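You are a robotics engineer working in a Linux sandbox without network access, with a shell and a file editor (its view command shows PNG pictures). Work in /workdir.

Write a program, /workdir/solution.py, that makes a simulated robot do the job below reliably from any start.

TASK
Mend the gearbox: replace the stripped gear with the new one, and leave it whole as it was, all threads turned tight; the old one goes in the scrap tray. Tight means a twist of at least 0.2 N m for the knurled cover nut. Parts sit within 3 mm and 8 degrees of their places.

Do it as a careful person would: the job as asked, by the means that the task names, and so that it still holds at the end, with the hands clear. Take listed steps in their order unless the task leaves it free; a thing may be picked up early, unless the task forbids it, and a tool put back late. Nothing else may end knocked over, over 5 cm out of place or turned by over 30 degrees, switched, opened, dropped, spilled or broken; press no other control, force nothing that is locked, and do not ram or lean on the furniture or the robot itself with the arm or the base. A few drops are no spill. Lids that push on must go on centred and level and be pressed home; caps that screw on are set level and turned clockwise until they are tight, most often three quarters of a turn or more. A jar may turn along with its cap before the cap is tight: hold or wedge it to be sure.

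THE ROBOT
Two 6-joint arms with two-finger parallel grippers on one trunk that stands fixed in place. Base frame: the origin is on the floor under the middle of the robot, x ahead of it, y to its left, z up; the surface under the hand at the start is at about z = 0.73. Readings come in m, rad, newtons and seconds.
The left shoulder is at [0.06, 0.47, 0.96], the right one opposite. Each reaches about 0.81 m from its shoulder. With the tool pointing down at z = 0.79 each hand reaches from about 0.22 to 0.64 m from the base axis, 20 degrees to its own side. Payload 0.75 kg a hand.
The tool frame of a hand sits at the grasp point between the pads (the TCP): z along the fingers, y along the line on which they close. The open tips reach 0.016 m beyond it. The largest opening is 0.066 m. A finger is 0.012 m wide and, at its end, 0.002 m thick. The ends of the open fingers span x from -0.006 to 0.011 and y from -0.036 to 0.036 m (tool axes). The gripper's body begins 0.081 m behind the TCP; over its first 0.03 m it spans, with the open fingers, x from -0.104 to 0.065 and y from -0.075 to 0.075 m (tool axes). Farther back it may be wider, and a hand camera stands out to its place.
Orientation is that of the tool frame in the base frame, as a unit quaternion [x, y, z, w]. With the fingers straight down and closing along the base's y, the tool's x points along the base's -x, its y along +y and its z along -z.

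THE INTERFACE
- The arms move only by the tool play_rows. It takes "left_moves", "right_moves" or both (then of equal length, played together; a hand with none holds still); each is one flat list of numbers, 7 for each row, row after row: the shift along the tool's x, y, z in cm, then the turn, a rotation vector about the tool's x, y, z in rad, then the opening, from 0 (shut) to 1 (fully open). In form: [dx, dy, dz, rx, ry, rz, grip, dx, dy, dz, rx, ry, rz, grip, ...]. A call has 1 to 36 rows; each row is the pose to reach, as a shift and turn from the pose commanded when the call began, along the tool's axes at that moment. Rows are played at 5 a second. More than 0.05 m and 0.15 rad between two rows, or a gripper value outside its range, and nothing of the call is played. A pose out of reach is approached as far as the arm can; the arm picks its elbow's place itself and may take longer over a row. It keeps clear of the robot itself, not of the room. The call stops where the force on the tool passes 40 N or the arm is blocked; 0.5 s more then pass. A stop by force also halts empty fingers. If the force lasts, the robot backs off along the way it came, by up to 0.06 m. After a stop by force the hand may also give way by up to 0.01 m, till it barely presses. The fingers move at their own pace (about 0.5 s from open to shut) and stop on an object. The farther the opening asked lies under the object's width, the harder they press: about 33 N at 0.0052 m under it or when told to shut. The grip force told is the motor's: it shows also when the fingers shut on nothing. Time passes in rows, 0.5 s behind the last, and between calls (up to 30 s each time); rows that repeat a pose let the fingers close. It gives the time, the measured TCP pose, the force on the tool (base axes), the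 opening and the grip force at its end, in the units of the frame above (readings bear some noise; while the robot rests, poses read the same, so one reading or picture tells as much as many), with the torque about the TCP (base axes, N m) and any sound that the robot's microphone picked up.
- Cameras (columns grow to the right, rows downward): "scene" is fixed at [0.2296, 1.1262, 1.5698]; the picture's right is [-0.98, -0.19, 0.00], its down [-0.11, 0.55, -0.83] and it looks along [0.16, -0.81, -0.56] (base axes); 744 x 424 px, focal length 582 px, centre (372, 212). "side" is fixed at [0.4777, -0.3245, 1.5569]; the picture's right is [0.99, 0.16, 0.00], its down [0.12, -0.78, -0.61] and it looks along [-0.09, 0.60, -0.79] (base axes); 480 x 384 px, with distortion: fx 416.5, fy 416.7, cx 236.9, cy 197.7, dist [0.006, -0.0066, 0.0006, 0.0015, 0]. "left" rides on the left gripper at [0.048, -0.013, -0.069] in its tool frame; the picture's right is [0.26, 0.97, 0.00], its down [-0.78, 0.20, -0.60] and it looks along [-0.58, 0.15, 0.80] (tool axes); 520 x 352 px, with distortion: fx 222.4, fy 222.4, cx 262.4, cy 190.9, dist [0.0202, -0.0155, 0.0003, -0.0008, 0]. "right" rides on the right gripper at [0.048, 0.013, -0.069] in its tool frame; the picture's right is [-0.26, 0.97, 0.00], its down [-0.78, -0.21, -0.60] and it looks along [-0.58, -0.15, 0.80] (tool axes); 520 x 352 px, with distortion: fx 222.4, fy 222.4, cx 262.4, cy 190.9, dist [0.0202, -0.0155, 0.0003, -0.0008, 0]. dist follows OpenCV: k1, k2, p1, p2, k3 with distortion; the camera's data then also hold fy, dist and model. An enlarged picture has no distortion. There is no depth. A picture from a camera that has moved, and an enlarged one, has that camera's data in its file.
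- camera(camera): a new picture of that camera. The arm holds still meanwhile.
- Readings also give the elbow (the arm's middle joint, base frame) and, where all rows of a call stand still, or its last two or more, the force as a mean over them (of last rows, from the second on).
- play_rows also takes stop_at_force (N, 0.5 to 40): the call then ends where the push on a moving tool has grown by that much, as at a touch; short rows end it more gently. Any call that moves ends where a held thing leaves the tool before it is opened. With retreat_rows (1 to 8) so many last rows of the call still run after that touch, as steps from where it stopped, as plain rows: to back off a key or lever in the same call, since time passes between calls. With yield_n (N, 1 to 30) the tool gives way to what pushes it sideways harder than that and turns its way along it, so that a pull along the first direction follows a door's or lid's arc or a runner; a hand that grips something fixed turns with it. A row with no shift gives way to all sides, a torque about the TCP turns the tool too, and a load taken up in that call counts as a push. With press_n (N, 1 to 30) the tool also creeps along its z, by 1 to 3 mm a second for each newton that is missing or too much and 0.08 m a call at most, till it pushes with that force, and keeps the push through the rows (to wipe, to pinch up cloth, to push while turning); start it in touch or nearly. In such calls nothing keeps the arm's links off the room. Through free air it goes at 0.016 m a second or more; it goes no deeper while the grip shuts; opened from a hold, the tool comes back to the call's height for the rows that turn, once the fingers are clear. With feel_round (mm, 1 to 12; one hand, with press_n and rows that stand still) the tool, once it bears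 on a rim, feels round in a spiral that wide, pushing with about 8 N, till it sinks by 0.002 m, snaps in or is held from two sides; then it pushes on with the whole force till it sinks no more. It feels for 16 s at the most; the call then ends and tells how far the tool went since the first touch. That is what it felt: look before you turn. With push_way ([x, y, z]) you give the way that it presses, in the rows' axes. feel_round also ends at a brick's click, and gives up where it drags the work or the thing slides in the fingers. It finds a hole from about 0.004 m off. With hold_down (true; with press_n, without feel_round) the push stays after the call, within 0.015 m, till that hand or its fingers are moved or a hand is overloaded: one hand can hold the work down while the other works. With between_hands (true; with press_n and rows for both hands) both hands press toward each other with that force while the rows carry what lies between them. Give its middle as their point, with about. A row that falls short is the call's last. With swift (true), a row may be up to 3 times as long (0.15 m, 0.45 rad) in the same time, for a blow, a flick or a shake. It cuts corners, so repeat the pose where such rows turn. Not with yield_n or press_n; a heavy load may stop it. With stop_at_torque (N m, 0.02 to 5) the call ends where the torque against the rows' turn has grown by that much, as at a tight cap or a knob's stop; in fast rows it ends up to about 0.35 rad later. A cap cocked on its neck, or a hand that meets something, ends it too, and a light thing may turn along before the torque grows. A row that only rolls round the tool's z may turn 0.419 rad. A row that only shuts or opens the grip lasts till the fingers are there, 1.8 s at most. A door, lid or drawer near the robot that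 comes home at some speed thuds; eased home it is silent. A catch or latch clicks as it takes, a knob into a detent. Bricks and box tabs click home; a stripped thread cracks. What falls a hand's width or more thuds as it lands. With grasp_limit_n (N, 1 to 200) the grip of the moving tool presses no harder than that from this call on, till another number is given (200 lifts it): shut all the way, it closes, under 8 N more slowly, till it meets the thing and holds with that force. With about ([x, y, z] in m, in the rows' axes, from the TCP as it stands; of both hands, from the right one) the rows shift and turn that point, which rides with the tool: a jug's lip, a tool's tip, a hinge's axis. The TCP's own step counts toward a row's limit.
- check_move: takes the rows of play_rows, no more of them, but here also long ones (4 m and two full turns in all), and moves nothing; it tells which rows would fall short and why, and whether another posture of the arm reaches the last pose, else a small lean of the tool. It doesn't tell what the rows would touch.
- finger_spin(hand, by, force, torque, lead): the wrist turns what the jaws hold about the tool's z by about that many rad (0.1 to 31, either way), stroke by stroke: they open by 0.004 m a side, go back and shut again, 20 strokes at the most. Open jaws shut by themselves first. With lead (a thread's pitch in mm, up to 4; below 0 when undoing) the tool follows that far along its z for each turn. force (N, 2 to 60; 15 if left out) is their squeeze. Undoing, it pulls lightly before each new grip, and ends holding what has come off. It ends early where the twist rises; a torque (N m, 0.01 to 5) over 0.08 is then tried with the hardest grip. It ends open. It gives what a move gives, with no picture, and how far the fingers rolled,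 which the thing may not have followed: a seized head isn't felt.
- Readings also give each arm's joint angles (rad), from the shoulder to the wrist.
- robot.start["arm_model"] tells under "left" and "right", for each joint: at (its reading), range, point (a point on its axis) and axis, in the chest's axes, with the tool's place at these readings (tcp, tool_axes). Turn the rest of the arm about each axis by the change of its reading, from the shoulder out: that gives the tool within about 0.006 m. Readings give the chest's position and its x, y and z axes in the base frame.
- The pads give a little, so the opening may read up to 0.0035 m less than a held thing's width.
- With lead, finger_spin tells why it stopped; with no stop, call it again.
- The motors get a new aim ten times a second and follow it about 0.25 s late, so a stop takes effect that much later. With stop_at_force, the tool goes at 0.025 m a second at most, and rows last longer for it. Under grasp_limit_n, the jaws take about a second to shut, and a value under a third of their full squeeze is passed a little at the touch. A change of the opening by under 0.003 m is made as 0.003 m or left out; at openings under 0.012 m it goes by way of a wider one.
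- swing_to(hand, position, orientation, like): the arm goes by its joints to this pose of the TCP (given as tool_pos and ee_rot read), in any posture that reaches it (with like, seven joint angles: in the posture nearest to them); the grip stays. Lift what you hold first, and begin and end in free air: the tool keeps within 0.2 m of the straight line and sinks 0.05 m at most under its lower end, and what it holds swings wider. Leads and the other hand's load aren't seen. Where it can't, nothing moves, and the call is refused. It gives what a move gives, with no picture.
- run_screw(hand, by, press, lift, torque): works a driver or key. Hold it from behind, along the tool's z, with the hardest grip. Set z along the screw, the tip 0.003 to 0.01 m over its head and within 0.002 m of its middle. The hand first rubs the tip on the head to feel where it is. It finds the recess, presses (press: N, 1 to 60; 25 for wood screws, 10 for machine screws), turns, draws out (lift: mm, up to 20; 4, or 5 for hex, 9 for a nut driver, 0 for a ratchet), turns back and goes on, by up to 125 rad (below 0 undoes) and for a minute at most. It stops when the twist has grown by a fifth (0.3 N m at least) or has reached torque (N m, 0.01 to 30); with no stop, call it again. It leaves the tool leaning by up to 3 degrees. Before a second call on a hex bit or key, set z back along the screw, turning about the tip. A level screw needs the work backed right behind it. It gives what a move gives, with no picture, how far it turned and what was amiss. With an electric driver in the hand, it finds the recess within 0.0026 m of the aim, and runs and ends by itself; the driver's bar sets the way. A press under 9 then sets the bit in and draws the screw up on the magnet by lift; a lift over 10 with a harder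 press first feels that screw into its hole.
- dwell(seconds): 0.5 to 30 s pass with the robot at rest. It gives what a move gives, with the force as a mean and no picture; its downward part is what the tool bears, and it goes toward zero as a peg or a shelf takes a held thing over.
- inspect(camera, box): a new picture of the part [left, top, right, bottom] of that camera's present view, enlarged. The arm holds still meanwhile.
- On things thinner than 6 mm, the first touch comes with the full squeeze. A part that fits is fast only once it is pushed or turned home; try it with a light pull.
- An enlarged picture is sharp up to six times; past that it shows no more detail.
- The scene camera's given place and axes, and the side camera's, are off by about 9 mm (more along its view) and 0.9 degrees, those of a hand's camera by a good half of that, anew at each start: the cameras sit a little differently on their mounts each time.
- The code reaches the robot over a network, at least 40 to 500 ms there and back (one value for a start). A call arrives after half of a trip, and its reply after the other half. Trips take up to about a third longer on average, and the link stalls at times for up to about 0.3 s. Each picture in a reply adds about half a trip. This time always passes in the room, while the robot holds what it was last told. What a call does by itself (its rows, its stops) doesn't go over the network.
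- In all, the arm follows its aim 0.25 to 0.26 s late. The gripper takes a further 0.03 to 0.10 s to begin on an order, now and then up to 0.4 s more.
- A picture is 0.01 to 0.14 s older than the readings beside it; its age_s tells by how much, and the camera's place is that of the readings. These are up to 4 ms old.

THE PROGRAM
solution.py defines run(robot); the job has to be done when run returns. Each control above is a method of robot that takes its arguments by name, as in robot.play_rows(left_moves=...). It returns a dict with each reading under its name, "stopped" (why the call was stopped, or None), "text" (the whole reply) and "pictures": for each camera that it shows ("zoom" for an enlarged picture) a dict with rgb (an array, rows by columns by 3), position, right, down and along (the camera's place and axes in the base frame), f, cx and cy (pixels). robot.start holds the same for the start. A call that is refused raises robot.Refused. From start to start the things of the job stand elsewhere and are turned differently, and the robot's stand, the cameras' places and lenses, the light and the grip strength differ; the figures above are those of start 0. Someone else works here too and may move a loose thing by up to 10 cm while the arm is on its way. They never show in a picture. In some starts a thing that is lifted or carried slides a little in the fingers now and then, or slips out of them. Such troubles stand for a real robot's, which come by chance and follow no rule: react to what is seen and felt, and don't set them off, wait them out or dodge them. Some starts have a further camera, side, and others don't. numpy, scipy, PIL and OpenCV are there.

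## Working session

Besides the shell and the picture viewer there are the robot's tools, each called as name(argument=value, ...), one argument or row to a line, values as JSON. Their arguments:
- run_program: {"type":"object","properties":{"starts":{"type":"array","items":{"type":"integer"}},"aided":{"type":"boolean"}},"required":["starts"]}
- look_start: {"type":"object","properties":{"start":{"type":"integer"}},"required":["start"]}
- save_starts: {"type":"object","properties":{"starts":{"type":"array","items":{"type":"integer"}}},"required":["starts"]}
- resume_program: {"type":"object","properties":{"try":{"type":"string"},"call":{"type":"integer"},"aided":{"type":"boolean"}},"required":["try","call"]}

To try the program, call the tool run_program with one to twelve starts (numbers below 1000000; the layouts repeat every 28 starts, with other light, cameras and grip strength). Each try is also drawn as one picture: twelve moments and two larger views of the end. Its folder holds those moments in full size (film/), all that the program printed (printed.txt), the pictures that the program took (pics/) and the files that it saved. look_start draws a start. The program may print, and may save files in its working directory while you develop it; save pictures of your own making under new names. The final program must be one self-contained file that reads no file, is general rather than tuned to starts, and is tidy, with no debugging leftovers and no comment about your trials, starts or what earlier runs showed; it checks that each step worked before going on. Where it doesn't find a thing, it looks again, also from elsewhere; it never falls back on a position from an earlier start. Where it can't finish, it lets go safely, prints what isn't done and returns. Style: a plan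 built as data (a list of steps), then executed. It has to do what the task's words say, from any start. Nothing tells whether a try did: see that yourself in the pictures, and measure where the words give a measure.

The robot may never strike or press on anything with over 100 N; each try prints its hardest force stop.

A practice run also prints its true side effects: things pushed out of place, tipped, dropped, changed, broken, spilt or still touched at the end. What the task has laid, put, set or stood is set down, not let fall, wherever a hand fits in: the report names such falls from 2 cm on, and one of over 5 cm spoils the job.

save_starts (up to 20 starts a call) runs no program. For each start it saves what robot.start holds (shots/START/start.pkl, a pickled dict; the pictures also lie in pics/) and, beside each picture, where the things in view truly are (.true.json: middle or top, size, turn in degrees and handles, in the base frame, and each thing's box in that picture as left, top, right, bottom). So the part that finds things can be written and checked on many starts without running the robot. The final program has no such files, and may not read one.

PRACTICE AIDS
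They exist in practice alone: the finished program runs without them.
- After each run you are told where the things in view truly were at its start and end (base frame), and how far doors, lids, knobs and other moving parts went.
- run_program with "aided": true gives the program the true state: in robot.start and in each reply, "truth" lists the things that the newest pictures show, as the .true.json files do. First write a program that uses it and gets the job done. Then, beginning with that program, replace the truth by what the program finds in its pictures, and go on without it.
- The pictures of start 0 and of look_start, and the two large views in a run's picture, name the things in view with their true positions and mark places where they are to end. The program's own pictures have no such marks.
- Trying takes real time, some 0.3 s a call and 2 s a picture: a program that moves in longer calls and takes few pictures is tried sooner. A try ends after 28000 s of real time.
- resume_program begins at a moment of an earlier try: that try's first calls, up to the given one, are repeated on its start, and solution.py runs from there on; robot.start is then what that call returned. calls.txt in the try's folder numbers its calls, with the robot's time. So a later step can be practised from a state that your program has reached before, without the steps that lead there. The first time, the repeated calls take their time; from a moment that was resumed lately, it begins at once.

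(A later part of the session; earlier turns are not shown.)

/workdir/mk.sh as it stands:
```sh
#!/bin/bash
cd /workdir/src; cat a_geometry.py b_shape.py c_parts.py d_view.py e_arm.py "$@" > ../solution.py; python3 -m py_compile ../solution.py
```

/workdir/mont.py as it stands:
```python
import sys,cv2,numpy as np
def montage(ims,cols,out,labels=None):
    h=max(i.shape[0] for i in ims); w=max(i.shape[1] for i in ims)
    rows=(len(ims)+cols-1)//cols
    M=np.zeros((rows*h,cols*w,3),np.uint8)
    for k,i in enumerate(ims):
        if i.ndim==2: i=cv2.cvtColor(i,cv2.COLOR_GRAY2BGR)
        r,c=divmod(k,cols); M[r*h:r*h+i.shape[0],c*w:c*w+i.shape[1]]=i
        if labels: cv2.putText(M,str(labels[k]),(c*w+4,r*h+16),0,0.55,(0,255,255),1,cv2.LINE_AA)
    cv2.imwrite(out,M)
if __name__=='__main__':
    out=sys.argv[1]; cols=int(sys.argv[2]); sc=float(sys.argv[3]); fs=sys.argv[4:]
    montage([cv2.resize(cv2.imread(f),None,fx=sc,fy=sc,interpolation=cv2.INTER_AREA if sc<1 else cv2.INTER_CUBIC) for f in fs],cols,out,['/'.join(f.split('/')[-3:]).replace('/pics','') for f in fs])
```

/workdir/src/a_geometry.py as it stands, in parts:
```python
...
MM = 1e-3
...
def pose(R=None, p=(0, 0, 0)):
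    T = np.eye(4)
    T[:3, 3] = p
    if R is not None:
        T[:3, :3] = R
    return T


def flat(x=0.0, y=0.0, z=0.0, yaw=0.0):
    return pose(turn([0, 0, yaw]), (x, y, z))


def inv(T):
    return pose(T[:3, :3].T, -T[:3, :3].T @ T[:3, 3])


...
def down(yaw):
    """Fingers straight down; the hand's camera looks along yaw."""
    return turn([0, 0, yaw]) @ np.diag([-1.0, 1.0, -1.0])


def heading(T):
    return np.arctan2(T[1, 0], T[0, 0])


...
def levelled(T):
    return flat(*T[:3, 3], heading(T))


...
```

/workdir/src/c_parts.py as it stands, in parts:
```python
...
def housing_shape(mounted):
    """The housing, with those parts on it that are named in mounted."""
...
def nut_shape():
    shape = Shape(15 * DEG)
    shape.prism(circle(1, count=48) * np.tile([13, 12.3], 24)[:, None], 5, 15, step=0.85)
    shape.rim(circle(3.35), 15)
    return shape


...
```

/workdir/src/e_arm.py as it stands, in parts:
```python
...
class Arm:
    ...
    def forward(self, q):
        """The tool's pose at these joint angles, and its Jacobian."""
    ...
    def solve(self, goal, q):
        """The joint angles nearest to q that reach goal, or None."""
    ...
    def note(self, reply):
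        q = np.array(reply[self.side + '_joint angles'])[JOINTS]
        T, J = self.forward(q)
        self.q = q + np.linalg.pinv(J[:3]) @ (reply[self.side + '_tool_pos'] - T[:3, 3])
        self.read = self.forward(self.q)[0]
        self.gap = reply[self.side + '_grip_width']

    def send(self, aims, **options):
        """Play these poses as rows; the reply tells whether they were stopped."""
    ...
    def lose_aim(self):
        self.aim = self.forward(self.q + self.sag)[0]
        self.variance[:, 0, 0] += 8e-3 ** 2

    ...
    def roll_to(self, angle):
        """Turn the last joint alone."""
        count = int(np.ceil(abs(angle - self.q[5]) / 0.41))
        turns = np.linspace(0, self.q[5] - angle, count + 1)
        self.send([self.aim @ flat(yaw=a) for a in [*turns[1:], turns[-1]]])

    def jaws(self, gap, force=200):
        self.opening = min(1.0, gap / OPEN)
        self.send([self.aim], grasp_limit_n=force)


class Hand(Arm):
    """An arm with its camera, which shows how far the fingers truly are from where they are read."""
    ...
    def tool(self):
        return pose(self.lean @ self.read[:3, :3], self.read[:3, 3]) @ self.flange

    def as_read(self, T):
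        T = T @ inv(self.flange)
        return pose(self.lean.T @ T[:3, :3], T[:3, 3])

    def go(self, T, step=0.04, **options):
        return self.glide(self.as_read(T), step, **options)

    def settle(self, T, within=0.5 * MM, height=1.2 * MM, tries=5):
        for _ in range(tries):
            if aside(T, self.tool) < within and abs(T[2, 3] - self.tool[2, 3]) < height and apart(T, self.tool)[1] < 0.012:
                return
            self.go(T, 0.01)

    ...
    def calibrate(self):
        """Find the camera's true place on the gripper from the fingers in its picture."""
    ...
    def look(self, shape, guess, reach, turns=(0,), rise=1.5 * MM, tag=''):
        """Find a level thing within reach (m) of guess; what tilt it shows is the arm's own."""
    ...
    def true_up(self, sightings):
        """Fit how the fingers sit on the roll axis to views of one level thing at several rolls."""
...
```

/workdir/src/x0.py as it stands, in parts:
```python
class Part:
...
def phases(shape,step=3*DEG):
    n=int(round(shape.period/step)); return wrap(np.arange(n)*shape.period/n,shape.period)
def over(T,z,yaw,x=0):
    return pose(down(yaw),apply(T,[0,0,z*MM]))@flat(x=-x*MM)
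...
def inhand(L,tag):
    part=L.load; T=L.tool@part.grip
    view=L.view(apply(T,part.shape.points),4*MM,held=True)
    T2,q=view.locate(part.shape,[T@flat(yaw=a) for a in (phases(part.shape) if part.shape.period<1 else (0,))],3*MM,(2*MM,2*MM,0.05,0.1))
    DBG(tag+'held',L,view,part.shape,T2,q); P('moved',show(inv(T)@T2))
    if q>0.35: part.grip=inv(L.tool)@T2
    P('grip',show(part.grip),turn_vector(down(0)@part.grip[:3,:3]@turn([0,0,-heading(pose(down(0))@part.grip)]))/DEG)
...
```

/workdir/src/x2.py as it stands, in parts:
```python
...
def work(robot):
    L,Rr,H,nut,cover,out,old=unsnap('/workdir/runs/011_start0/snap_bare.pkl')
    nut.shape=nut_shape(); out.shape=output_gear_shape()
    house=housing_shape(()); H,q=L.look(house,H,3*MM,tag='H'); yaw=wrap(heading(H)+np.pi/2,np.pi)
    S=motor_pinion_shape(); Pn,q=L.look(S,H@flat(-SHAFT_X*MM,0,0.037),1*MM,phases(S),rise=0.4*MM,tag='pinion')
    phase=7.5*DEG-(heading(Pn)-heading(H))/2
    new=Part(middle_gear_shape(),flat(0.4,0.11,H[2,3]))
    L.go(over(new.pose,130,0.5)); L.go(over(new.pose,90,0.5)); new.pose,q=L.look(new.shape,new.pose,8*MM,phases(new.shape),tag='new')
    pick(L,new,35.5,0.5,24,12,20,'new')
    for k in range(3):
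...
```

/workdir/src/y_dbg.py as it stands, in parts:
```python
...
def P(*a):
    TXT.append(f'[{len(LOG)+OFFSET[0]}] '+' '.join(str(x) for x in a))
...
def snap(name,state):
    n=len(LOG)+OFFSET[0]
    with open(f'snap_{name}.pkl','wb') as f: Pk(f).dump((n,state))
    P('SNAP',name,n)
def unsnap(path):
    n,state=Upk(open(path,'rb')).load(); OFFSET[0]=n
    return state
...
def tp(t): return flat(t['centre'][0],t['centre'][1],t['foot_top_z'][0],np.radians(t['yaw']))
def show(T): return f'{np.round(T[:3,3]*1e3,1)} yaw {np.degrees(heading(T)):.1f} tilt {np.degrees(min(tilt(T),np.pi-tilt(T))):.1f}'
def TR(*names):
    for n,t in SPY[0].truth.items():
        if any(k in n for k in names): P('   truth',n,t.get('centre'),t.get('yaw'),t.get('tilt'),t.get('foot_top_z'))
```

View /workdir/v/a.png

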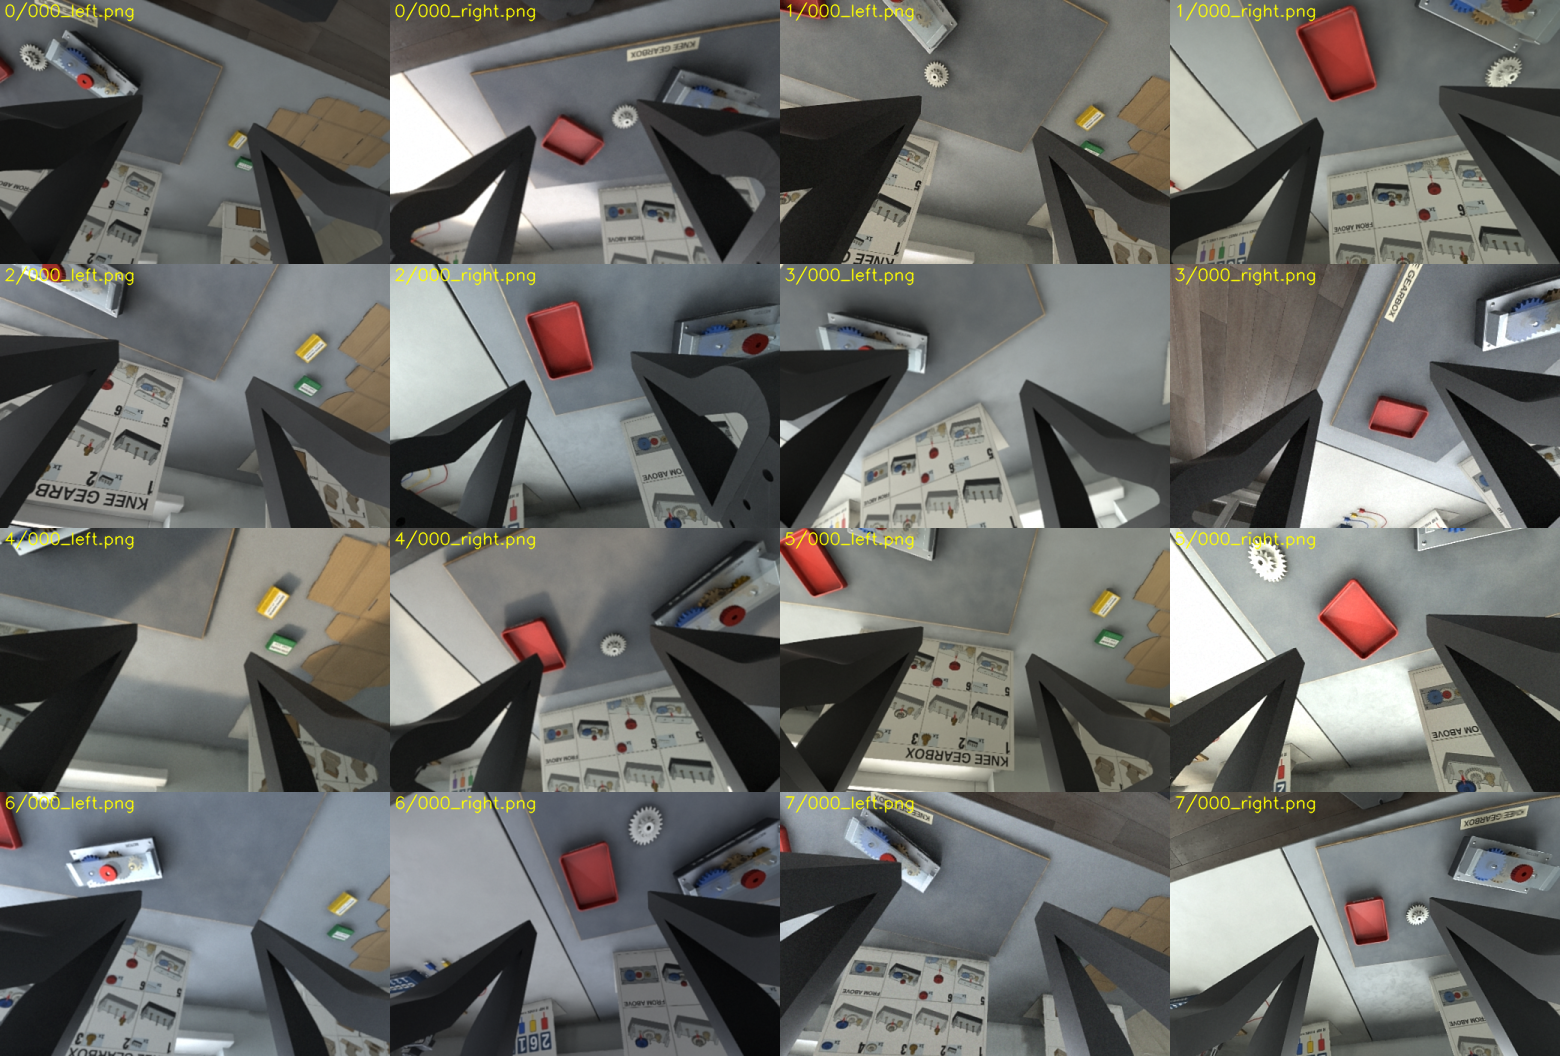

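```bash
cd /workdir && cat > src/x4.py <<'E'
def tq(r): return f"tz {r['left_ft_torque'][2]:+.3f} F {r['left_force']}"
def spin(L,T,angle,dz,n=36,**o):
    path=[L.q]
    for t in np.arange(1,n+1)/n: path.append(L.solve(L.as_read(flat(z=t*dz)@T@flat(yaw=angle*t)),path[-1]))
    r=L.send([L.forward(q+L.sag)[0] for q in path[1:]+path[-1:]*(0 if n==36 else 3)],**o)
    P('spin',round(angle,3),tq(r),'lag',round((path[-1][5]+L.sag[5]-L.q[5])*1e3,1),'roll',round(L.q[5],3),'z',round(L.tool[2,3]*1e3,1),'gap',L.gap,r['stopped'])
    return r
def work(robot):
    L=Hand(robot,'left'); Rr=Hand(robot,'right')
    Rr.go(pose(down(0),[0.28,-0.42,1.05]))
    H=tp(robot.truth['gearbox housing']); house=housing_shape(('middle','output','cover','nut'))
    L.go(over(H,170,0)); L.calibrate()
    H,q=L.look(house,H,0.02,(0,-.07,.07),rise=5*MM,tag='H')
    L.go(over(H,125,0)); S=[]
    for r in (2,0,-2):
        L.roll_to(r); H,q=L.look(house,H,4*MM,tag='H'); S.append((L.read,inv(L.tool)@H))
    L.true_up(S); H=levelled(L.tool@S[-1][1]); P(show(L.flange))
    L.jaws(0.036); turned=0; N=nut_shape()
    L.roll_to(-1.0); yaw=heading(L.tool)+np.pi; T=over(H,92,yaw); L.go(T,0.01); L.settle(T,0.5*MM)
    L.look(N,H@flat(z=0.072),2*MM,phases(N),tag='nut'); TR('nut','housing')
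    L.jaws(0,200); P(L.gap,robot.last['left_grip_force'])
    for k in range(12): spin(L,T@flat(yaw=-0.02*k),-0.02,0,2)
    L.jaws(0.036); L.look(N,H@flat(z=0.072),2*MM,phases(N),tag='nut'); TR('nut','housing')
    for k in range(8):
        L.roll_to(-2.6); yaw=heading(L.tool)+np.pi
        T=over(H,92+turned/2/np.pi,yaw)
        L.settle(T,0.8*MM,tries=3); L.jaws(0,8)
        spin(L,T,-5.1,0.8*MM); turned+=5.1
        if k<7: L.jaws(0.036)
    nut=Part(N,H@flat(z=0.0785)); nut.grip=inv(L.tool)@nut.pose; L.load=nut
    L.go(flat(z=0.02)@L.tool,0.01); inhand(L,'nut'); TR('nut','housing')
    snap('off',(L,Rr,H,nut))
    house=housing_shape(('middle','output','cover'))
    L.roll_to(0.5); H,q=L.look(house,H,3*MM,tag='H'); L.roll_to(2.5)
    G=lambda z:H@flat(0,0,z*MM,yw)@inv(nut.grip); yw=heading(L.tool@nut.grip)-heading(H)
    L.settle(G(85),0.4*MM,1*MM,6)
    r=L.go(G(76.5),0.003,free=False); P('on',show(inv(H)@L.tool@nut.grip),tq(r)); inhand(L,'nut'); TR('nut')
    T=over(H,92+4.5,heading(L.tool)+np.pi); T[2,3]=G(76.5)[2,3]
    spin(L,T,5.1,-0.8*MM); z=77.2
    for k in range(9):
        L.jaws(0.036); L.load=None; L.roll_to(2.5)
        Tn,q=L.look(N,H@flat(z=z*MM),2*MM,phases(N),tag='nut'); P('nut rel',show(inv(H)@Tn)); TR('nut','housing')
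        T=over(Tn,20,heading(L.tool)+np.pi); L.settle(T,0.6*MM,tries=3); L.jaws(0,6)
        r=spin(L,T,5.1,-0.8*MM,stop_at_torque=0.12); z=max(72,z-0.8)
        if r['stopped']: break
    L.jaws(0.036); L.roll_to(1.5)
    Tn,q=L.look(N,H@flat(z=z*MM),2*MM,phases(N),tag='nut'); P('nut rel',show(inv(H)@Tn)); TR('nut','housing')
    snap('snug',(L,Rr,H,nut,Tn))
    T=over(Tn,20,heading(L.tool)+np.pi); L.settle(T,0.6*MM,tries=3); L.jaws(0,200)
    for k in range(14):
        r=spin(L,T@flat(yaw=0.04*k),0.04,0,2)
        if k%3==2: L.look(N,Tn,2*MM,phases(N),tag='nut'); TR('nut','housing')
        if abs(r['left_ft_torque'][2])>0.6: break
    L.jaws(0.036); L.go(over(H,125,0),0.02); L.look(housing_shape(('middle','output','cover','nut')),H,3*MM,tag='H'); TR('nut','housing')
E
./mk.sh y_dbg.py x0.py x4.py; ls
```

```text
__pycache__
dev
lib.py
mk.sh
mont.py
pics
runs
shots
solution.py
src
start0
starts.txt
t1.py
t2.py
v
```

run_program(
  starts=[0],
  aided=true,
)

```text
start 0: the program ran to its end; ended at 469 s after 168 calls; force stops 0; side effects: none; picture: runs/014_start0/film.png
truly, at the start (base frame, m): gearbox housing middle [0.387, 0.246, 0.783], turned -117.0 degrees; gear cover middle [0.387, 0.246, 0.81], turned -117.0 degrees; motor pinion middle [0.403, 0.278, 0.792], turned -117.0 degrees; new gear middle [0.4, 0.11, 0.755], turned -79.0 degrees; output gear middle [0.371, 0.214, 0.792], turned -117.0 degrees; knurled cover nut middle [0.387, 0.246, 0.821], turned -117.0 degrees; stripped gear middle [0.387, 0.246, 0.792], turned -117.0 degrees; scrap top [0.433, -0.005, 0.746], turned 132.0 degrees; scrap tray middle [0.433, -0.005, 0.753], turned 132.0 degrees; grey project board middle [0.439, 0.17, 0.736], turned -93.0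 degrees; servo horn pack middle [0.47, 0.62, 0.738], turned -12.0 degrees
truly, at the end (base frame, m): gearbox housing middle [0.387, 0.246, 0.783], turned -118.0 degrees; gear cover middle [0.387, 0.246, 0.81], turned -118.0 degrees; motor pinion middle [0.404, 0.278, 0.792], turned -117.0 degrees; new gear middle [0.4, 0.11, 0.755], turned -79.0 degrees; output gear middle [0.371, 0.214, 0.792], turned -118.0 degrees; knurled cover nut middle [0.387, 0.246, 0.821], turned -27.0 degrees; stripped gear middle [0.387, 0.246, 0.792], turned -118.0 degrees; scrap top [0.433, -0.005, 0.746], turned 132.0 degrees; grey project board middle [0.44, 0.17, 0.736], turned -93.0 degrees; scrap tray middle [0.433, -0.005, 0.753], turned 132.0 degrees; gearbox leaflet middle [0.749, 0.215, 0.863], turned -95.0 degrees; servo horn pack middle [0.47, 0.62, 0.738], turned -12.0 degrees
```

```bash
cd /workdir && grep -v "fit nut\|fit H" runs/014_start0/log.txt | sed 's/truth gearbox housing/Htruth/; s/truth knurled cover nut/Ntruth/' | cut -c1-170
```

```text
[3]   fit fingers q=0.96 [-0.1 -0.4  2.5] yaw 0.1 tilt 0.2
[11] [ 0.3 -0.   0. ] yaw 0.0 tilt 0.2
[20]    Htruth [0.387, 0.246, 0.783] -117.0 0 [0.742, 0.824]
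[20]    Ntruth [0.387, 0.246, 0.821] -117.0 0 [0.814, 0.829]
[21] 0.0248 33.1
[22] spin -0.02 tz -0.050 F [-0.1, 0.3, 0.4] lag 17.9 roll -1.009 z 833.0 gap 0.0248 None
[23] spin -0.02 tz -0.100 F [2.6, -1.4, 0.0] lag 11.9 roll -0.983 z 833.0 gap 0.0248 None
[24] spin -0.02 tz -0.080 F [3.2, -1.5, 0.0] lag 12.0 roll -0.963 z 833.0 gap 0.0248 None
[25] spin -0.02 tz -0.100 F [1.5, -1.4, -0.2] lag 11.0 roll -0.942 z 833.0 gap 0.0248 None
[26] spin -0.02 tz -0.070 F [2.6, -1.3, -0.1] lag 11.1 roll -0.922 z 833.0 gap 0.0248 None
[27] spin -0.02 tz -0.060 F [2.3, -1.5, -0.1] lag 8.1 roll -0.899 z 833.0 gap 0.0248 None
[28] spin -0.02 tz -0.070 F [3.7, -1.6, -0.1] lag 9.2 roll -0.88 z 833.0 gap 0.0248 None
[29] spin -0.02 tz -0.190 F [-1.6, 2.4, -0.2] lag 16.2 roll -0.867 z 833.0 gap 0.0248 None
[30] spin -0.02 tz -0.060 F [2.5, -2.0, -0.4] lag 9.3 roll -0.84 z 833.0 gap 0.0248 None
[31] spin -0.02 tz -0.150 F [-3.2, 1.3, -0.3] lag 16.3 roll -0.827 z 833.0 gap 0.0248 None
[32] spin -0.02 tz -0.030 F [1.1, 0.6, -0.4] lag 8.4 roll -0.799 z 833.0 gap 0.0248 None
[33] spin -0.02 tz -0.030 F [2.5, -1.9, 0.0] lag 7.4 roll -0.778 z 833.0 gap 0.0248 None
[35]    Htruth [0.387, 0.246, 0.783] -117.0 0 [0.742, 0.824]
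[35]    Ntruth [0.387, 0.246, 0.821] -104.0 0 [0.814, 0.829]
[38] spin -5.1 tz -0.090 F [2.0, -2.2, 0.2] lag 12.6 roll 2.489 z 834.1 gap 0.0248 None
[42] spin -5.1 tz -0.010 F [-0.6, 0.9, 0.4] lag 4.9 roll 2.505 z 834.9 gap 0.0256 None
[47] spin -5.1 tz -0.080 F [-1.6, 1.5, -1.4] lag 5.1 roll 2.503 z 834.9 gap 0.0256 None
[53] spin -5.1 tz -0.030 F [1.0, -1.1, 0.5] lag 12.4 roll 2.492 z 836.2 gap 0.0248 None
[58] spin -5.1 tz -0.140 F [0.1, 0.2, -0.3] lag 5.8 roll 2.494 z 837.3 gap 0.0256 None
[62] spin -5.1 tz -0.040 F [3.4, -2.8, -0.7] lag 8.9 roll 2.505 z 838.0 gap 0.0256 None
[66] spin -5.1 tz -0.050 F [-0.5, 0.5, 0.1] lag 8.1 roll 2.506 z 839.2 gap 0.0248 None
[70] spin -5.1 tz -0.010 F [-0.5, -0.4, 0.1] lag 1.5 roll 2.512 z 839.6 gap 0.0248 None
[72] moved [-0.2 -0.6  0. ] yaw 1.7 tilt 0.1
[72] grip [-0.2 -0.  20.2] yaw 47.4 tilt 0.0 [-0.0011 -0.0181  0.    ]
[72]    Htruth [0.387, 0.246, 0.783] -117.0 0 [0.742, 0.824]
[72]    Ntruth [0.386, 0.247, 0.846] 65.0 0 [0.839, 0.854]
[72] SNAP off 72
[82] on [ 0.2  2.8 81. ] yaw 0.2 tilt 0.5 tz +0.000 F [-1.5, 0.2, 5.0]
[83] moved [-0.8 -1.2  0.9] yaw 1.9 tilt 7.6
[83] grip [-1.6  0.2 19.3] yaw 45.5 tilt 7.6 [ 0.868  -7.5528  0.2449]
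[83]    Ntruth [0.388, 0.244, 0.83] 65.0 7 [0.821, 0.84]
[84] spin 5.1 tz +0.060 F [2.8, -1.4, -1.4] lag -6.1 roll -2.613 z 838.6 gap 0.0248 None
[87] nut rel [-0.6  0.7 77.8] yaw -3.3 tilt 0.0
[87]    Htruth [0.387, 0.246, 0.783] -117.0 0 [0.742, 0.824]
[87]    Ntruth [0.387, 0.246, 0.826] 135.0 0 [0.819, 0.834]
[92] spin 5.1 tz -0.060 F [1.6, -2.1, 0.4] lag -2.4 roll -2.597 z 837.9 gap 0.0252 None
[95] nut rel [-0.3  0.8 76.7] yaw 4.7 tilt 0.0
[95]    Htruth [0.387, 0.246, 0.783] -117.0 0 [0.742, 0.824]
[95]    Ntruth [0.387, 0.246, 0.826] -157.0 0 [0.818, 0.833]
[98] spin 5.1 tz +0.030 F [-3.5, 2.4, -0.8] lag -8.8 roll -2.588 z 837.4 gap 0.0256 None
[101] nut rel [-0.4  0.9 76. ] yaw -0.5 tilt 0.0
[101]    Htruth [0.387, 0.246, 0.783] -117.0 0 [0.742, 0.824]
[101]    Ntruth [0.387, 0.246, 0.825] -87.0 0 [0.817, 0.832]
[104] spin 5.1 tz +0.010 F [-3.0, 2.6, -0.9] lag -7.8 roll -2.594 z 837.0 gap 0.0248 None
[107] nut rel [-0.5  0.5 75.4] yaw -3.3 tilt 0.0
[107]    Htruth [0.387, 0.246, 0.783] -117.0 0 [0.742, 0.824]
[107]    Ntruth [0.387, 0.246, 0.824] -15.0 0 [0.817, 0.832]
[110] spin 5.1 tz -0.020 F [0.7, -0.3, 0.6] lag -4.0 roll -2.592 z 835.5 gap 0.0256 None
[113] nut rel [-0.4  0.7 74.6] yaw 5.4 tilt 0.0
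[113]    Htruth [0.387, 0.246, 0.783] -117.0 0 [0.742, 0.824]
[113]    Ntruth [0.387, 0.246, 0.823] 54.0 0 [0.816, 0.831]
[116] spin 5.1 tz +0.100 F [-0.3, 1.4, -0.4] lag -13.4 roll -2.597 z 835.3 gap 0.0256 None
[119] nut rel [-0.4  0.7 73.9] yaw 0.9 tilt 0.0
[119]    Htruth [0.387, 0.246, 0.783] -117.0 0 [0.742, 0.824]
[119]    Ntruth [0.387, 0.246, 0.822] 124.0 0 [0.815, 0.83]
[121] spin 5.1 tz +0.090 F [-3.6, 3.1, 0.2] lag -12.8 roll -2.592 z 835.1 gap 0.0248 None
[124] nut rel [-0.5  0.8 72.9] yaw -2.2 tilt 0.0
[124]    Htruth [0.387, 0.246, 0.783] -117.0 0 [0.742, 0.824]
[124]    Ntruth [0.387, 0.246, 0.822] -164.0 0 [0.814, 0.829]
[127] spin 5.1 tz +0.130 F [1.0, -2.2, 0.2] lag -10.3 roll -2.609 z 832.8 gap 0.0256 None
[130] nut rel [-0.5  0.7 72.4] yaw 7.6 tilt 0.0
[130]    Htruth [0.387, 0.246, 0.783] -117.0 0 [0.742, 0.824]
[130]    Ntruth [0.387, 0.246, 0.821] -4.0 0 [0.814, 0.829]
[133] spin 5.1 tz +0.110 F [3.9, 0.0, 0.1] lag -13.7 roll -2.59 z 834.8 gap 0.0202 None
[136] nut rel [-0.5  0.8 72.6] yaw 2.2 tilt 0.0
[136]    Htruth [0.387, 0.246, 0.783] -117.0 0 [0.742, 0.824]
[136]    Ntruth [0.387, 0.246, 0.821] -10.0 0 [0.814, 0.829]
[141] !! {'stopped': 'stopped in row 16 (left hand): the torque grew by the amount asked; the commanded pose is now the measured one', 'stopped in row 16 (left hand)': 't
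[141] spin 5.1 tz +0.030 F [-3.3, 1.6, 1.0] lag -3033.6 roll 0.428 z 835.3 gap 0.0162 stopped in row 16 (left hand): the torque grew by the amount asked; the commanded po
[144] nut rel [-0.1  1.2 72.4] yaw 0.8 tilt 0.0
[144]    Htruth [0.387, 0.245, 0.783] -117.0 0 [0.742, 0.824]
[144]    Ntruth [0.387, 0.245, 0.821] -11.0 0 [0.814, 0.829]
[144] SNAP snug 144
[148] spin 0.04 tz +0.130 F [-0.3, 0.7, -0.3] lag -19.1 roll 1.463 z 833.0 gap 0.0248 None
[149] spin 0.04 tz +0.120 F [-1.1, 0.0, -0.9] lag -20.0 roll 1.424 z 833.0 gap 0.0248 None
[150] spin 0.04 tz +0.170 F [-0.8, 0.0, 0.1] lag -20.0 roll 1.384 z 833.0 gap 0.0248 None
[151]    Htruth [0.387, 0.245, 0.783] -117.0 0 [0.742, 0.824]
[151]    Ntruth [0.387, 0.245, 0.821] -17.0 0 [0.814, 0.829]
[152] spin 0.04 tz +0.280 F [-6.8, 4.5, 0.8] lag -24.4 roll 1.349 z 833.0 gap 0.0248 None
[153] spin 0.04 tz +0.370 F [-0.1, -1.0, 0.8] lag -34.4 roll 1.319 z 832.9 gap 0.0248 None
[154] spin 0.04 tz +0.340 F [1.3, -1.0, 0.1] lag -34.4 roll 1.279 z 832.9 gap 0.0248 None
[155]    Htruth [0.387, 0.246, 0.783] -118.0 0 [0.742, 0.824]
[155]    Ntruth [0.387, 0.246, 0.821] -22.0 0 [0.814, 0.829]
[156] spin 0.04 tz +0.400 F [3.6, -3.0, 1.3] lag -34.4 roll 1.239 z 832.9 gap 0.0248 None
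[157] spin 0.04 tz +0.260 F [-2.7, 0.3, -0.4] lag -32.3 roll 1.197 z 833.0 gap 0.0248 None
[158] spin 0.04 tz +0.360 F [-3.1, 1.9, 0.3] lag -32.3 roll 1.157 z 833.0 gap 0.0248 None
[159]    Htruth [0.387, 0.246, 0.783] -118.0 0 [0.742, 0.824]
[159]    Ntruth [0.387, 0.246, 0.821] -26.0 0 [0.814, 0.829]
[160] spin 0.04 tz +0.190 F [0.6, -0.3, -0.7] lag -23.2 roll 1.108 z 833.0 gap 0.0248 None
[161] spin 0.04 tz +0.220 F [-2.1, 1.1, 1.3] lag -28.2 roll 1.073 z 833.1 gap 0.0248 None
[162] spin 0.04 tz +0.150 F [-1.4, 0.1, -0.5] lag -16.2 roll 1.021 z 833.1 gap 0.0248 None
[163]    Htruth [0.387, 0.246, 0.783] -118.0 0 [0.742, 0.824]
[163]    Ntruth [0.387, 0.246, 0.821] -27.0 0 [0.814, 0.829]
[164] spin 0.04 tz +0.170 F [-4.3, 2.9, -0.4] lag -25.0 roll 0.99 z 833.1 gap 0.0245 None
[165] spin 0.04 tz +0.060 F [-2.9, 1.6, 0.5] lag -9.0 roll 0.934 z 833.2 gap 0.0245 None
[168]    Htruth [0.387, 0.246, 0.783] -118.0 0 [0.742, 0.824]
[168]    Ntruth [0.387, 0.246, 0.821] -27.0 0 [0.814, 0.829]
```

```bash
cd /workdir && cat > src/x5.py <<'E'
def tq(r): return f"{r['left_ft_torque'][2]:+.2f}"
def spin(L,C,T,angle,n=2,**o):
    path=[L.q]
    for t in np.arange(1,n+1)/n: path.append(L.solve(L.as_read(C@flat(yaw=-angle*t)@inv(C)@T),path[-1]))
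    r=L.send([L.forward(q+L.sag)[0] for q in path[1:]+path[-1:]*2],**o)
    return r,f"{(path[-1][5]+L.sag[5]-L.q[5])*1e3:.0f}/{tq(r)}"
def work(robot):
    L,Rr,H,nut,Tn=unsnap('/workdir/runs/014_start0/snap_snug.pkl'); N=nut_shape()
    def lk():
        T,q=L.look(N,Tn,2*MM,phases(N),tag='nut'); t=robot.truth['knurled cover nut']['yaw'],robot.truth['gearbox housing']['yaw']
        return f'<{t[0]:.0f},{t[1]:.0f},{np.degrees(heading(T)):.1f},{L.gap*1e3:.1f}>'
    for x,z in ((3,20),(5.5,20),(3,23),(0,20)):
        T=over(Tn,z,heading(L.tool)+np.pi,x); L.settle(T,0.5*MM,0.7*MM); out=[]
        for k in range(3): out.append(spin(L,Tn,Tn@flat(yaw=-0.04*k)@inv(Tn)@T,0.04)[1])
        T=Tn@flat(yaw=-0.12)@inv(Tn)@T
        P('x',x,'z',z,'free',out,show(inv(T)@L.tool)); L.jaws(0,200); out=[lk()]
        for k in range(16):
            out.append(spin(L,Tn,Tn@flat(yaw=-0.04*k)@inv(Tn)@T,0.04)[1])
            if k%4==3: out.append(lk())
        P(' '.join(out)); L.jaws(0.036)
        T=over(Tn,z,heading(L.tool)+np.pi,3); L.go(T,0.01); L.settle(T,0.5*MM,0.7*MM); L.jaws(0,200); out=[lk()]
        for k in range(12):
            out.append(spin(L,Tn,Tn@flat(yaw=0.04*k)@inv(Tn)@T,-0.04)[1])
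            if k%4==3: out.append(lk())
        P('undo',' '.join(out)); L.jaws(0.036)
    T=over(Tn,20,heading(L.tool)+np.pi,0); L.settle(T,0.5*MM,0.7*MM)
    r=robot.finger_spin(hand='left',by=2.0,force=15,torque=0.3,lead=1.0); P(r['text'][:600]); L.note(r); L.lose_aim(); P(lk())
E
./mk.sh y_dbg.py x0.py x5.py
```

```text
(no output)
```

resume_program(
  try="014_start0",
  call=144,
  aided=true,
)

```text
start 0: the program ran to its end; ended at 804 s after 216 calls; force stops 0; side effects: none; picture: runs/015_start0/film.png
truly, at the start (base frame, m): gearbox housing middle [0.387, 0.246, 0.783], turned -117.0 degrees; gear cover middle [0.387, 0.246, 0.81], turned -117.0 degrees; motor pinion middle [0.403, 0.278, 0.792], turned -117.0 degrees; new gear middle [0.4, 0.11, 0.755], turned -79.0 degrees; output gear middle [0.371, 0.214, 0.792], turned -117.0 degrees; knurled cover nut middle [0.387, 0.246, 0.821], turned -117.0 degrees; stripped gear middle [0.387, 0.246, 0.792], turned -117.0 degrees; scrap top [0.433, -0.005, 0.746], turned 132.0 degrees; scrap tray middle [0.433, -0.005, 0.753], turned 132.0 degrees; grey project board middle [0.439, 0.17, 0.736], turned -93.0 degrees; servo horn pack middle [0.47, 0.62, 0.738], turned -12.0 degrees
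truly, at the end (base frame, m): gearbox housing middle [0.377, 0.25, 0.783], turned -136.0 degrees; gear cover middle [0.377, 0.25, 0.81], turned -137.0 degrees; motor pinion middle [0.403, 0.275, 0.792], turned -137.0 degrees; new gear middle [0.4, 0.11, 0.755], turned -79.0 degrees; output gear middle [0.351, 0.225, 0.792], turned -137.0 degrees; knurled cover nut middle [0.377, 0.25, 0.821], turned -55.0 degrees; stripped gear middle [0.377, 0.25, 0.792], turned -137.0 degrees; scrap top [0.433, -0.005, 0.746], turned 132.0 degrees; grey project board middle [0.439, 0.17, 0.736], turned -93.0 degrees; scrap tray middle [0.433, -0.005, 0.753], turned 132.0 degrees; gearbox leaflet middle [0.749, 0.215, 0.863], turned -95.0 degrees; servo horn pack middle [0.47, 0.62, 0.738], turned -12.0 degrees
```

```bash
cd /workdir && grep -v "fit nut\|fit H" runs/015_start0/log.txt | cut -c1-700
```

```text
[149] x 3 z 20 free ['-5/-0.04', '-5/-0.02', '-3/-0.07'] [-0.1  0.2  0.1] yaw -0.4 tilt 0.1
[171] <-11,-117,-118.4,24.8> -19/+0.14 -24/+0.14 -27/+0.18 -24/+0.17 <-18,-117,-125.0,24.8> -20/+0.19 -15/+0.16 -13/+0.12 -13/+0.07 <-20,-118,-112.1,24.5> -21/+0.14 -20/+0.22 -27/+0.32 -34/+0.38 <-23,-118,-114.9,24.1> -37/+0.37 -34/+0.30 -41/+0.42 -37/+0.35 <-29,-118,-121.2,24.5>
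[192] undo <-29,-118,-121.6,24.5> 15/-0.09 24/-0.13 30/-0.30 40/-0.35 <-28,-118,-120.4,24.1> 43/-0.43 33/-0.23 20/-0.22 23/-0.19 <-19,-118,-127.0,24.5> 15/-0.17 24/-0.25 15/-0.15 8/-0.12 <-10,-118,-117.2,24.5>
[201] x 5.5 z 20 free ['-6/-0.02', '-6/-0.03', '-3/-0.02'] [-0.1  0.3 -0.1] yaw -0.2 tilt 0.2
[223] <-9,-118,-117.2,24.5> -14/+0.07 -14/+0.17 -19/+0.17 -26/+0.31 <-17,-119,-124.7,24.5> -21/+0.21 -21/+0.20 -34/+0.35 -32/+0.32 <-26,-119,-118.1,24.5> -39/+0.40 -44/+0.43 -53/+0.50 -45/+0.46 <-32,-120,-109.6,24.5> -51/+0.50 -45/+0.42 -36/+0.34 -33/+0.30 <-35,-120,-112.7,24.8>
[242] undo <-35,-120,-113.1,24.8> 24/-0.20 29/-0.28 31/-0.29 22/-0.20 <-34,-119,-111.3,24.8> 27/-0.20 13/-0.13 17/-0.15 24/-0.21 <-33,-119,-125.4,24.1> 21/-0.20 43/-0.34 45/-0.34 43/-0.33 <-28,-118,-120.4,24.1>
[251] x 3 z 23 free ['-5/+0.04', '-5/-0.01', '-5/+0.09'] [-0.3 -0.   0.8] yaw -0.4 tilt 0.1
[273] <-27,-118,-120.0,24.1> -10/+0.04 -11/+0.10 -36/+0.30 -50/+0.40 <-33,-123,-125.7,24.1> -46/+0.38 -48/+0.39 -45/+0.41 -35/+0.31 <-41,-128,-118.4,24.5> -47/+0.35 -47/+0.35 -47/+0.42 -42/+0.39 <-47,-132,-118.4,24.5> -43/+0.33 -48/+0.37 -50/+0.44 -28/+0.27 <-53,-135,-118.4,24.5>
[293] !! {'stopped': 'stopped in row 3 (left hand): the held thing left the tool; the commanded pose is now the measured one', 'stopped in row 3 (left hand)': 'the held thing left the tool; the commanded pose is now the measured one'}
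[297] undo <-53,-135,-118.4,24.1> 13/-0.18 21/-0.22 25/-0.24 24/-0.18 <-51,-134,-118.4,23.8> 29/-0.24 44/-0.34 30/-0.26 40/-0.29 <-48,-133,-118.4,23.4> 10/+0.05 16/-0.12 11/-0.03 11/+0.00 <-47,-132,-118.4,0.0>
[306] x 0 z 20 free ['-0/+0.00', '2/+0.04', '6/+0.00'] [-0.8 -0.4  0. ] yaw -0.0 tilt 0.2
[328] <-47,-132,-118.4,24.1> -20/+0.23 -4/+0.15 -15/+0.23 -23/+0.23 <-51,-135,-118.4,24.1> -29/+0.32 -36/+0.42 -29/+0.32 -25/+0.28 <-53,-136,-118.4,24.1> -23/+0.28 -9/+0.12 -14/+0.21 -16/+0.19 <-54,-136,-118.4,23.0> 2/+0.08 -12/+0.16 -23/+0.22 -22/+0.22 <-57,-139,-118.4,22.7>
[341] !! {'stopped': 'stopped in row 4 (left hand): the held thing left the tool; the commanded pose is now the measured one', 'stopped in row 4 (left hand)': 'the held thing left the tool; the commanded pose is now the measured one'}
[352] undo <-58,-140,-118.4,22.0> 17/-0.01 19/-0.13 26/-0.06 10/-0.03 <-56,-138,-118.4,0.0> 15/-0.08 20/-0.07 26/-0.07 21/-0.08 <-56,-138,-118.4,0.0> 13/+0.04 20/-0.10 16/-0.04 14/-0.07 <-56,-138,-118.4,0.0>
[359] !! {'stopped': 'the grip shut on nothing', 'fingers rolled': 0.489, 'strokes': 1}
[359] t: 803.3
left_tool_pos: [0.3819, 0.2255, 0.8378]
left_ee_rot: [0.61, 0.792, -0.015, 0.022]
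left_force: [-0.2, 0.5, 2.1]
left_mean force: [-0.39, 0.98, 3.07]
left_ft_torque: [0.13, 0.17, 0.02]
left_grip_width: 0.0
left_grip_force: 22.6
left_joint angles: [0.635, 0.349, 0.0, 1.883, 0.038, 0.866, -0.702]
left_elbow: [0.1881, 0.376, 1.221]
right_tool_pos: [0.2773, -0.4209, 1.0479]
right_ee_rot: [-0.001, 1.0, 0.01, 0.002]
right_force: [0.8, -0.6, 0.8]
right_mean force: [-0.12, 0.18, 0.01]
right_ft_torque: [-0.01, -0.02, 0.0]
right_grip_width: 0.0659
right_grip_force: 0.1
right_joint angles: [0.204,
[360] <-55,-136,-118.4,0.0>
```

```bash
cd /workdir
ls runs/011_start0/*.jpg | tr '\n' ' ' | sed 's/runs\/011_start0\///g'; python3 mont.py v/a.png 3 0.6 $(ls runs/011_start0/fit_*cover*.jpg | head -6) runs/013_start{1,3,13,16,26,8}/fit_005_survey.jpg
```

```text
fit_003_fingers.jpg fit_004_H.jpg fit_007_H.jpg fit_009_H.jpg fit_011_H.jpg fit_051_nutheld.jpg fit_060_nut.jpg fit_062_nut.jpg fit_064_nut.jpg fit_066_nut.jpg fit_069_Hc.jpg fit_071_Hc.jpg fit_072_H.jpg fit_076_cover.jpg fit_087_coverheld.jpg fit_096_cover.jpg fit_098_cover.jpg fit_100_cover.jpg fit_102_cover.jpg fit_106_Ho.jpg fit_108_Ho.jpg fit_110_Ho.jpg fit_112_Ho.jpg fit_114_H.jpg fit_118_output.jpg fit_129_outputheld.jpg fit_138_output.jpg fit_140_output.jpg fit_142_output.jpg fit_144_output.jpg fit_148_Hm.jpg fit_150_Hm.jpg fit_152_Hm.jpg fit_154_Hm.jpg fit_156_H.jpg fit_160_old.jpg fit_168_oldheld.jpg fit_176_old.jpg fit_178_old.jpg fit_181_Hb.jpg fit_183_Hb.jpg fit_185_Hb.jpg fit_187_Hb.jpg fit_189_H.jpg 
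```

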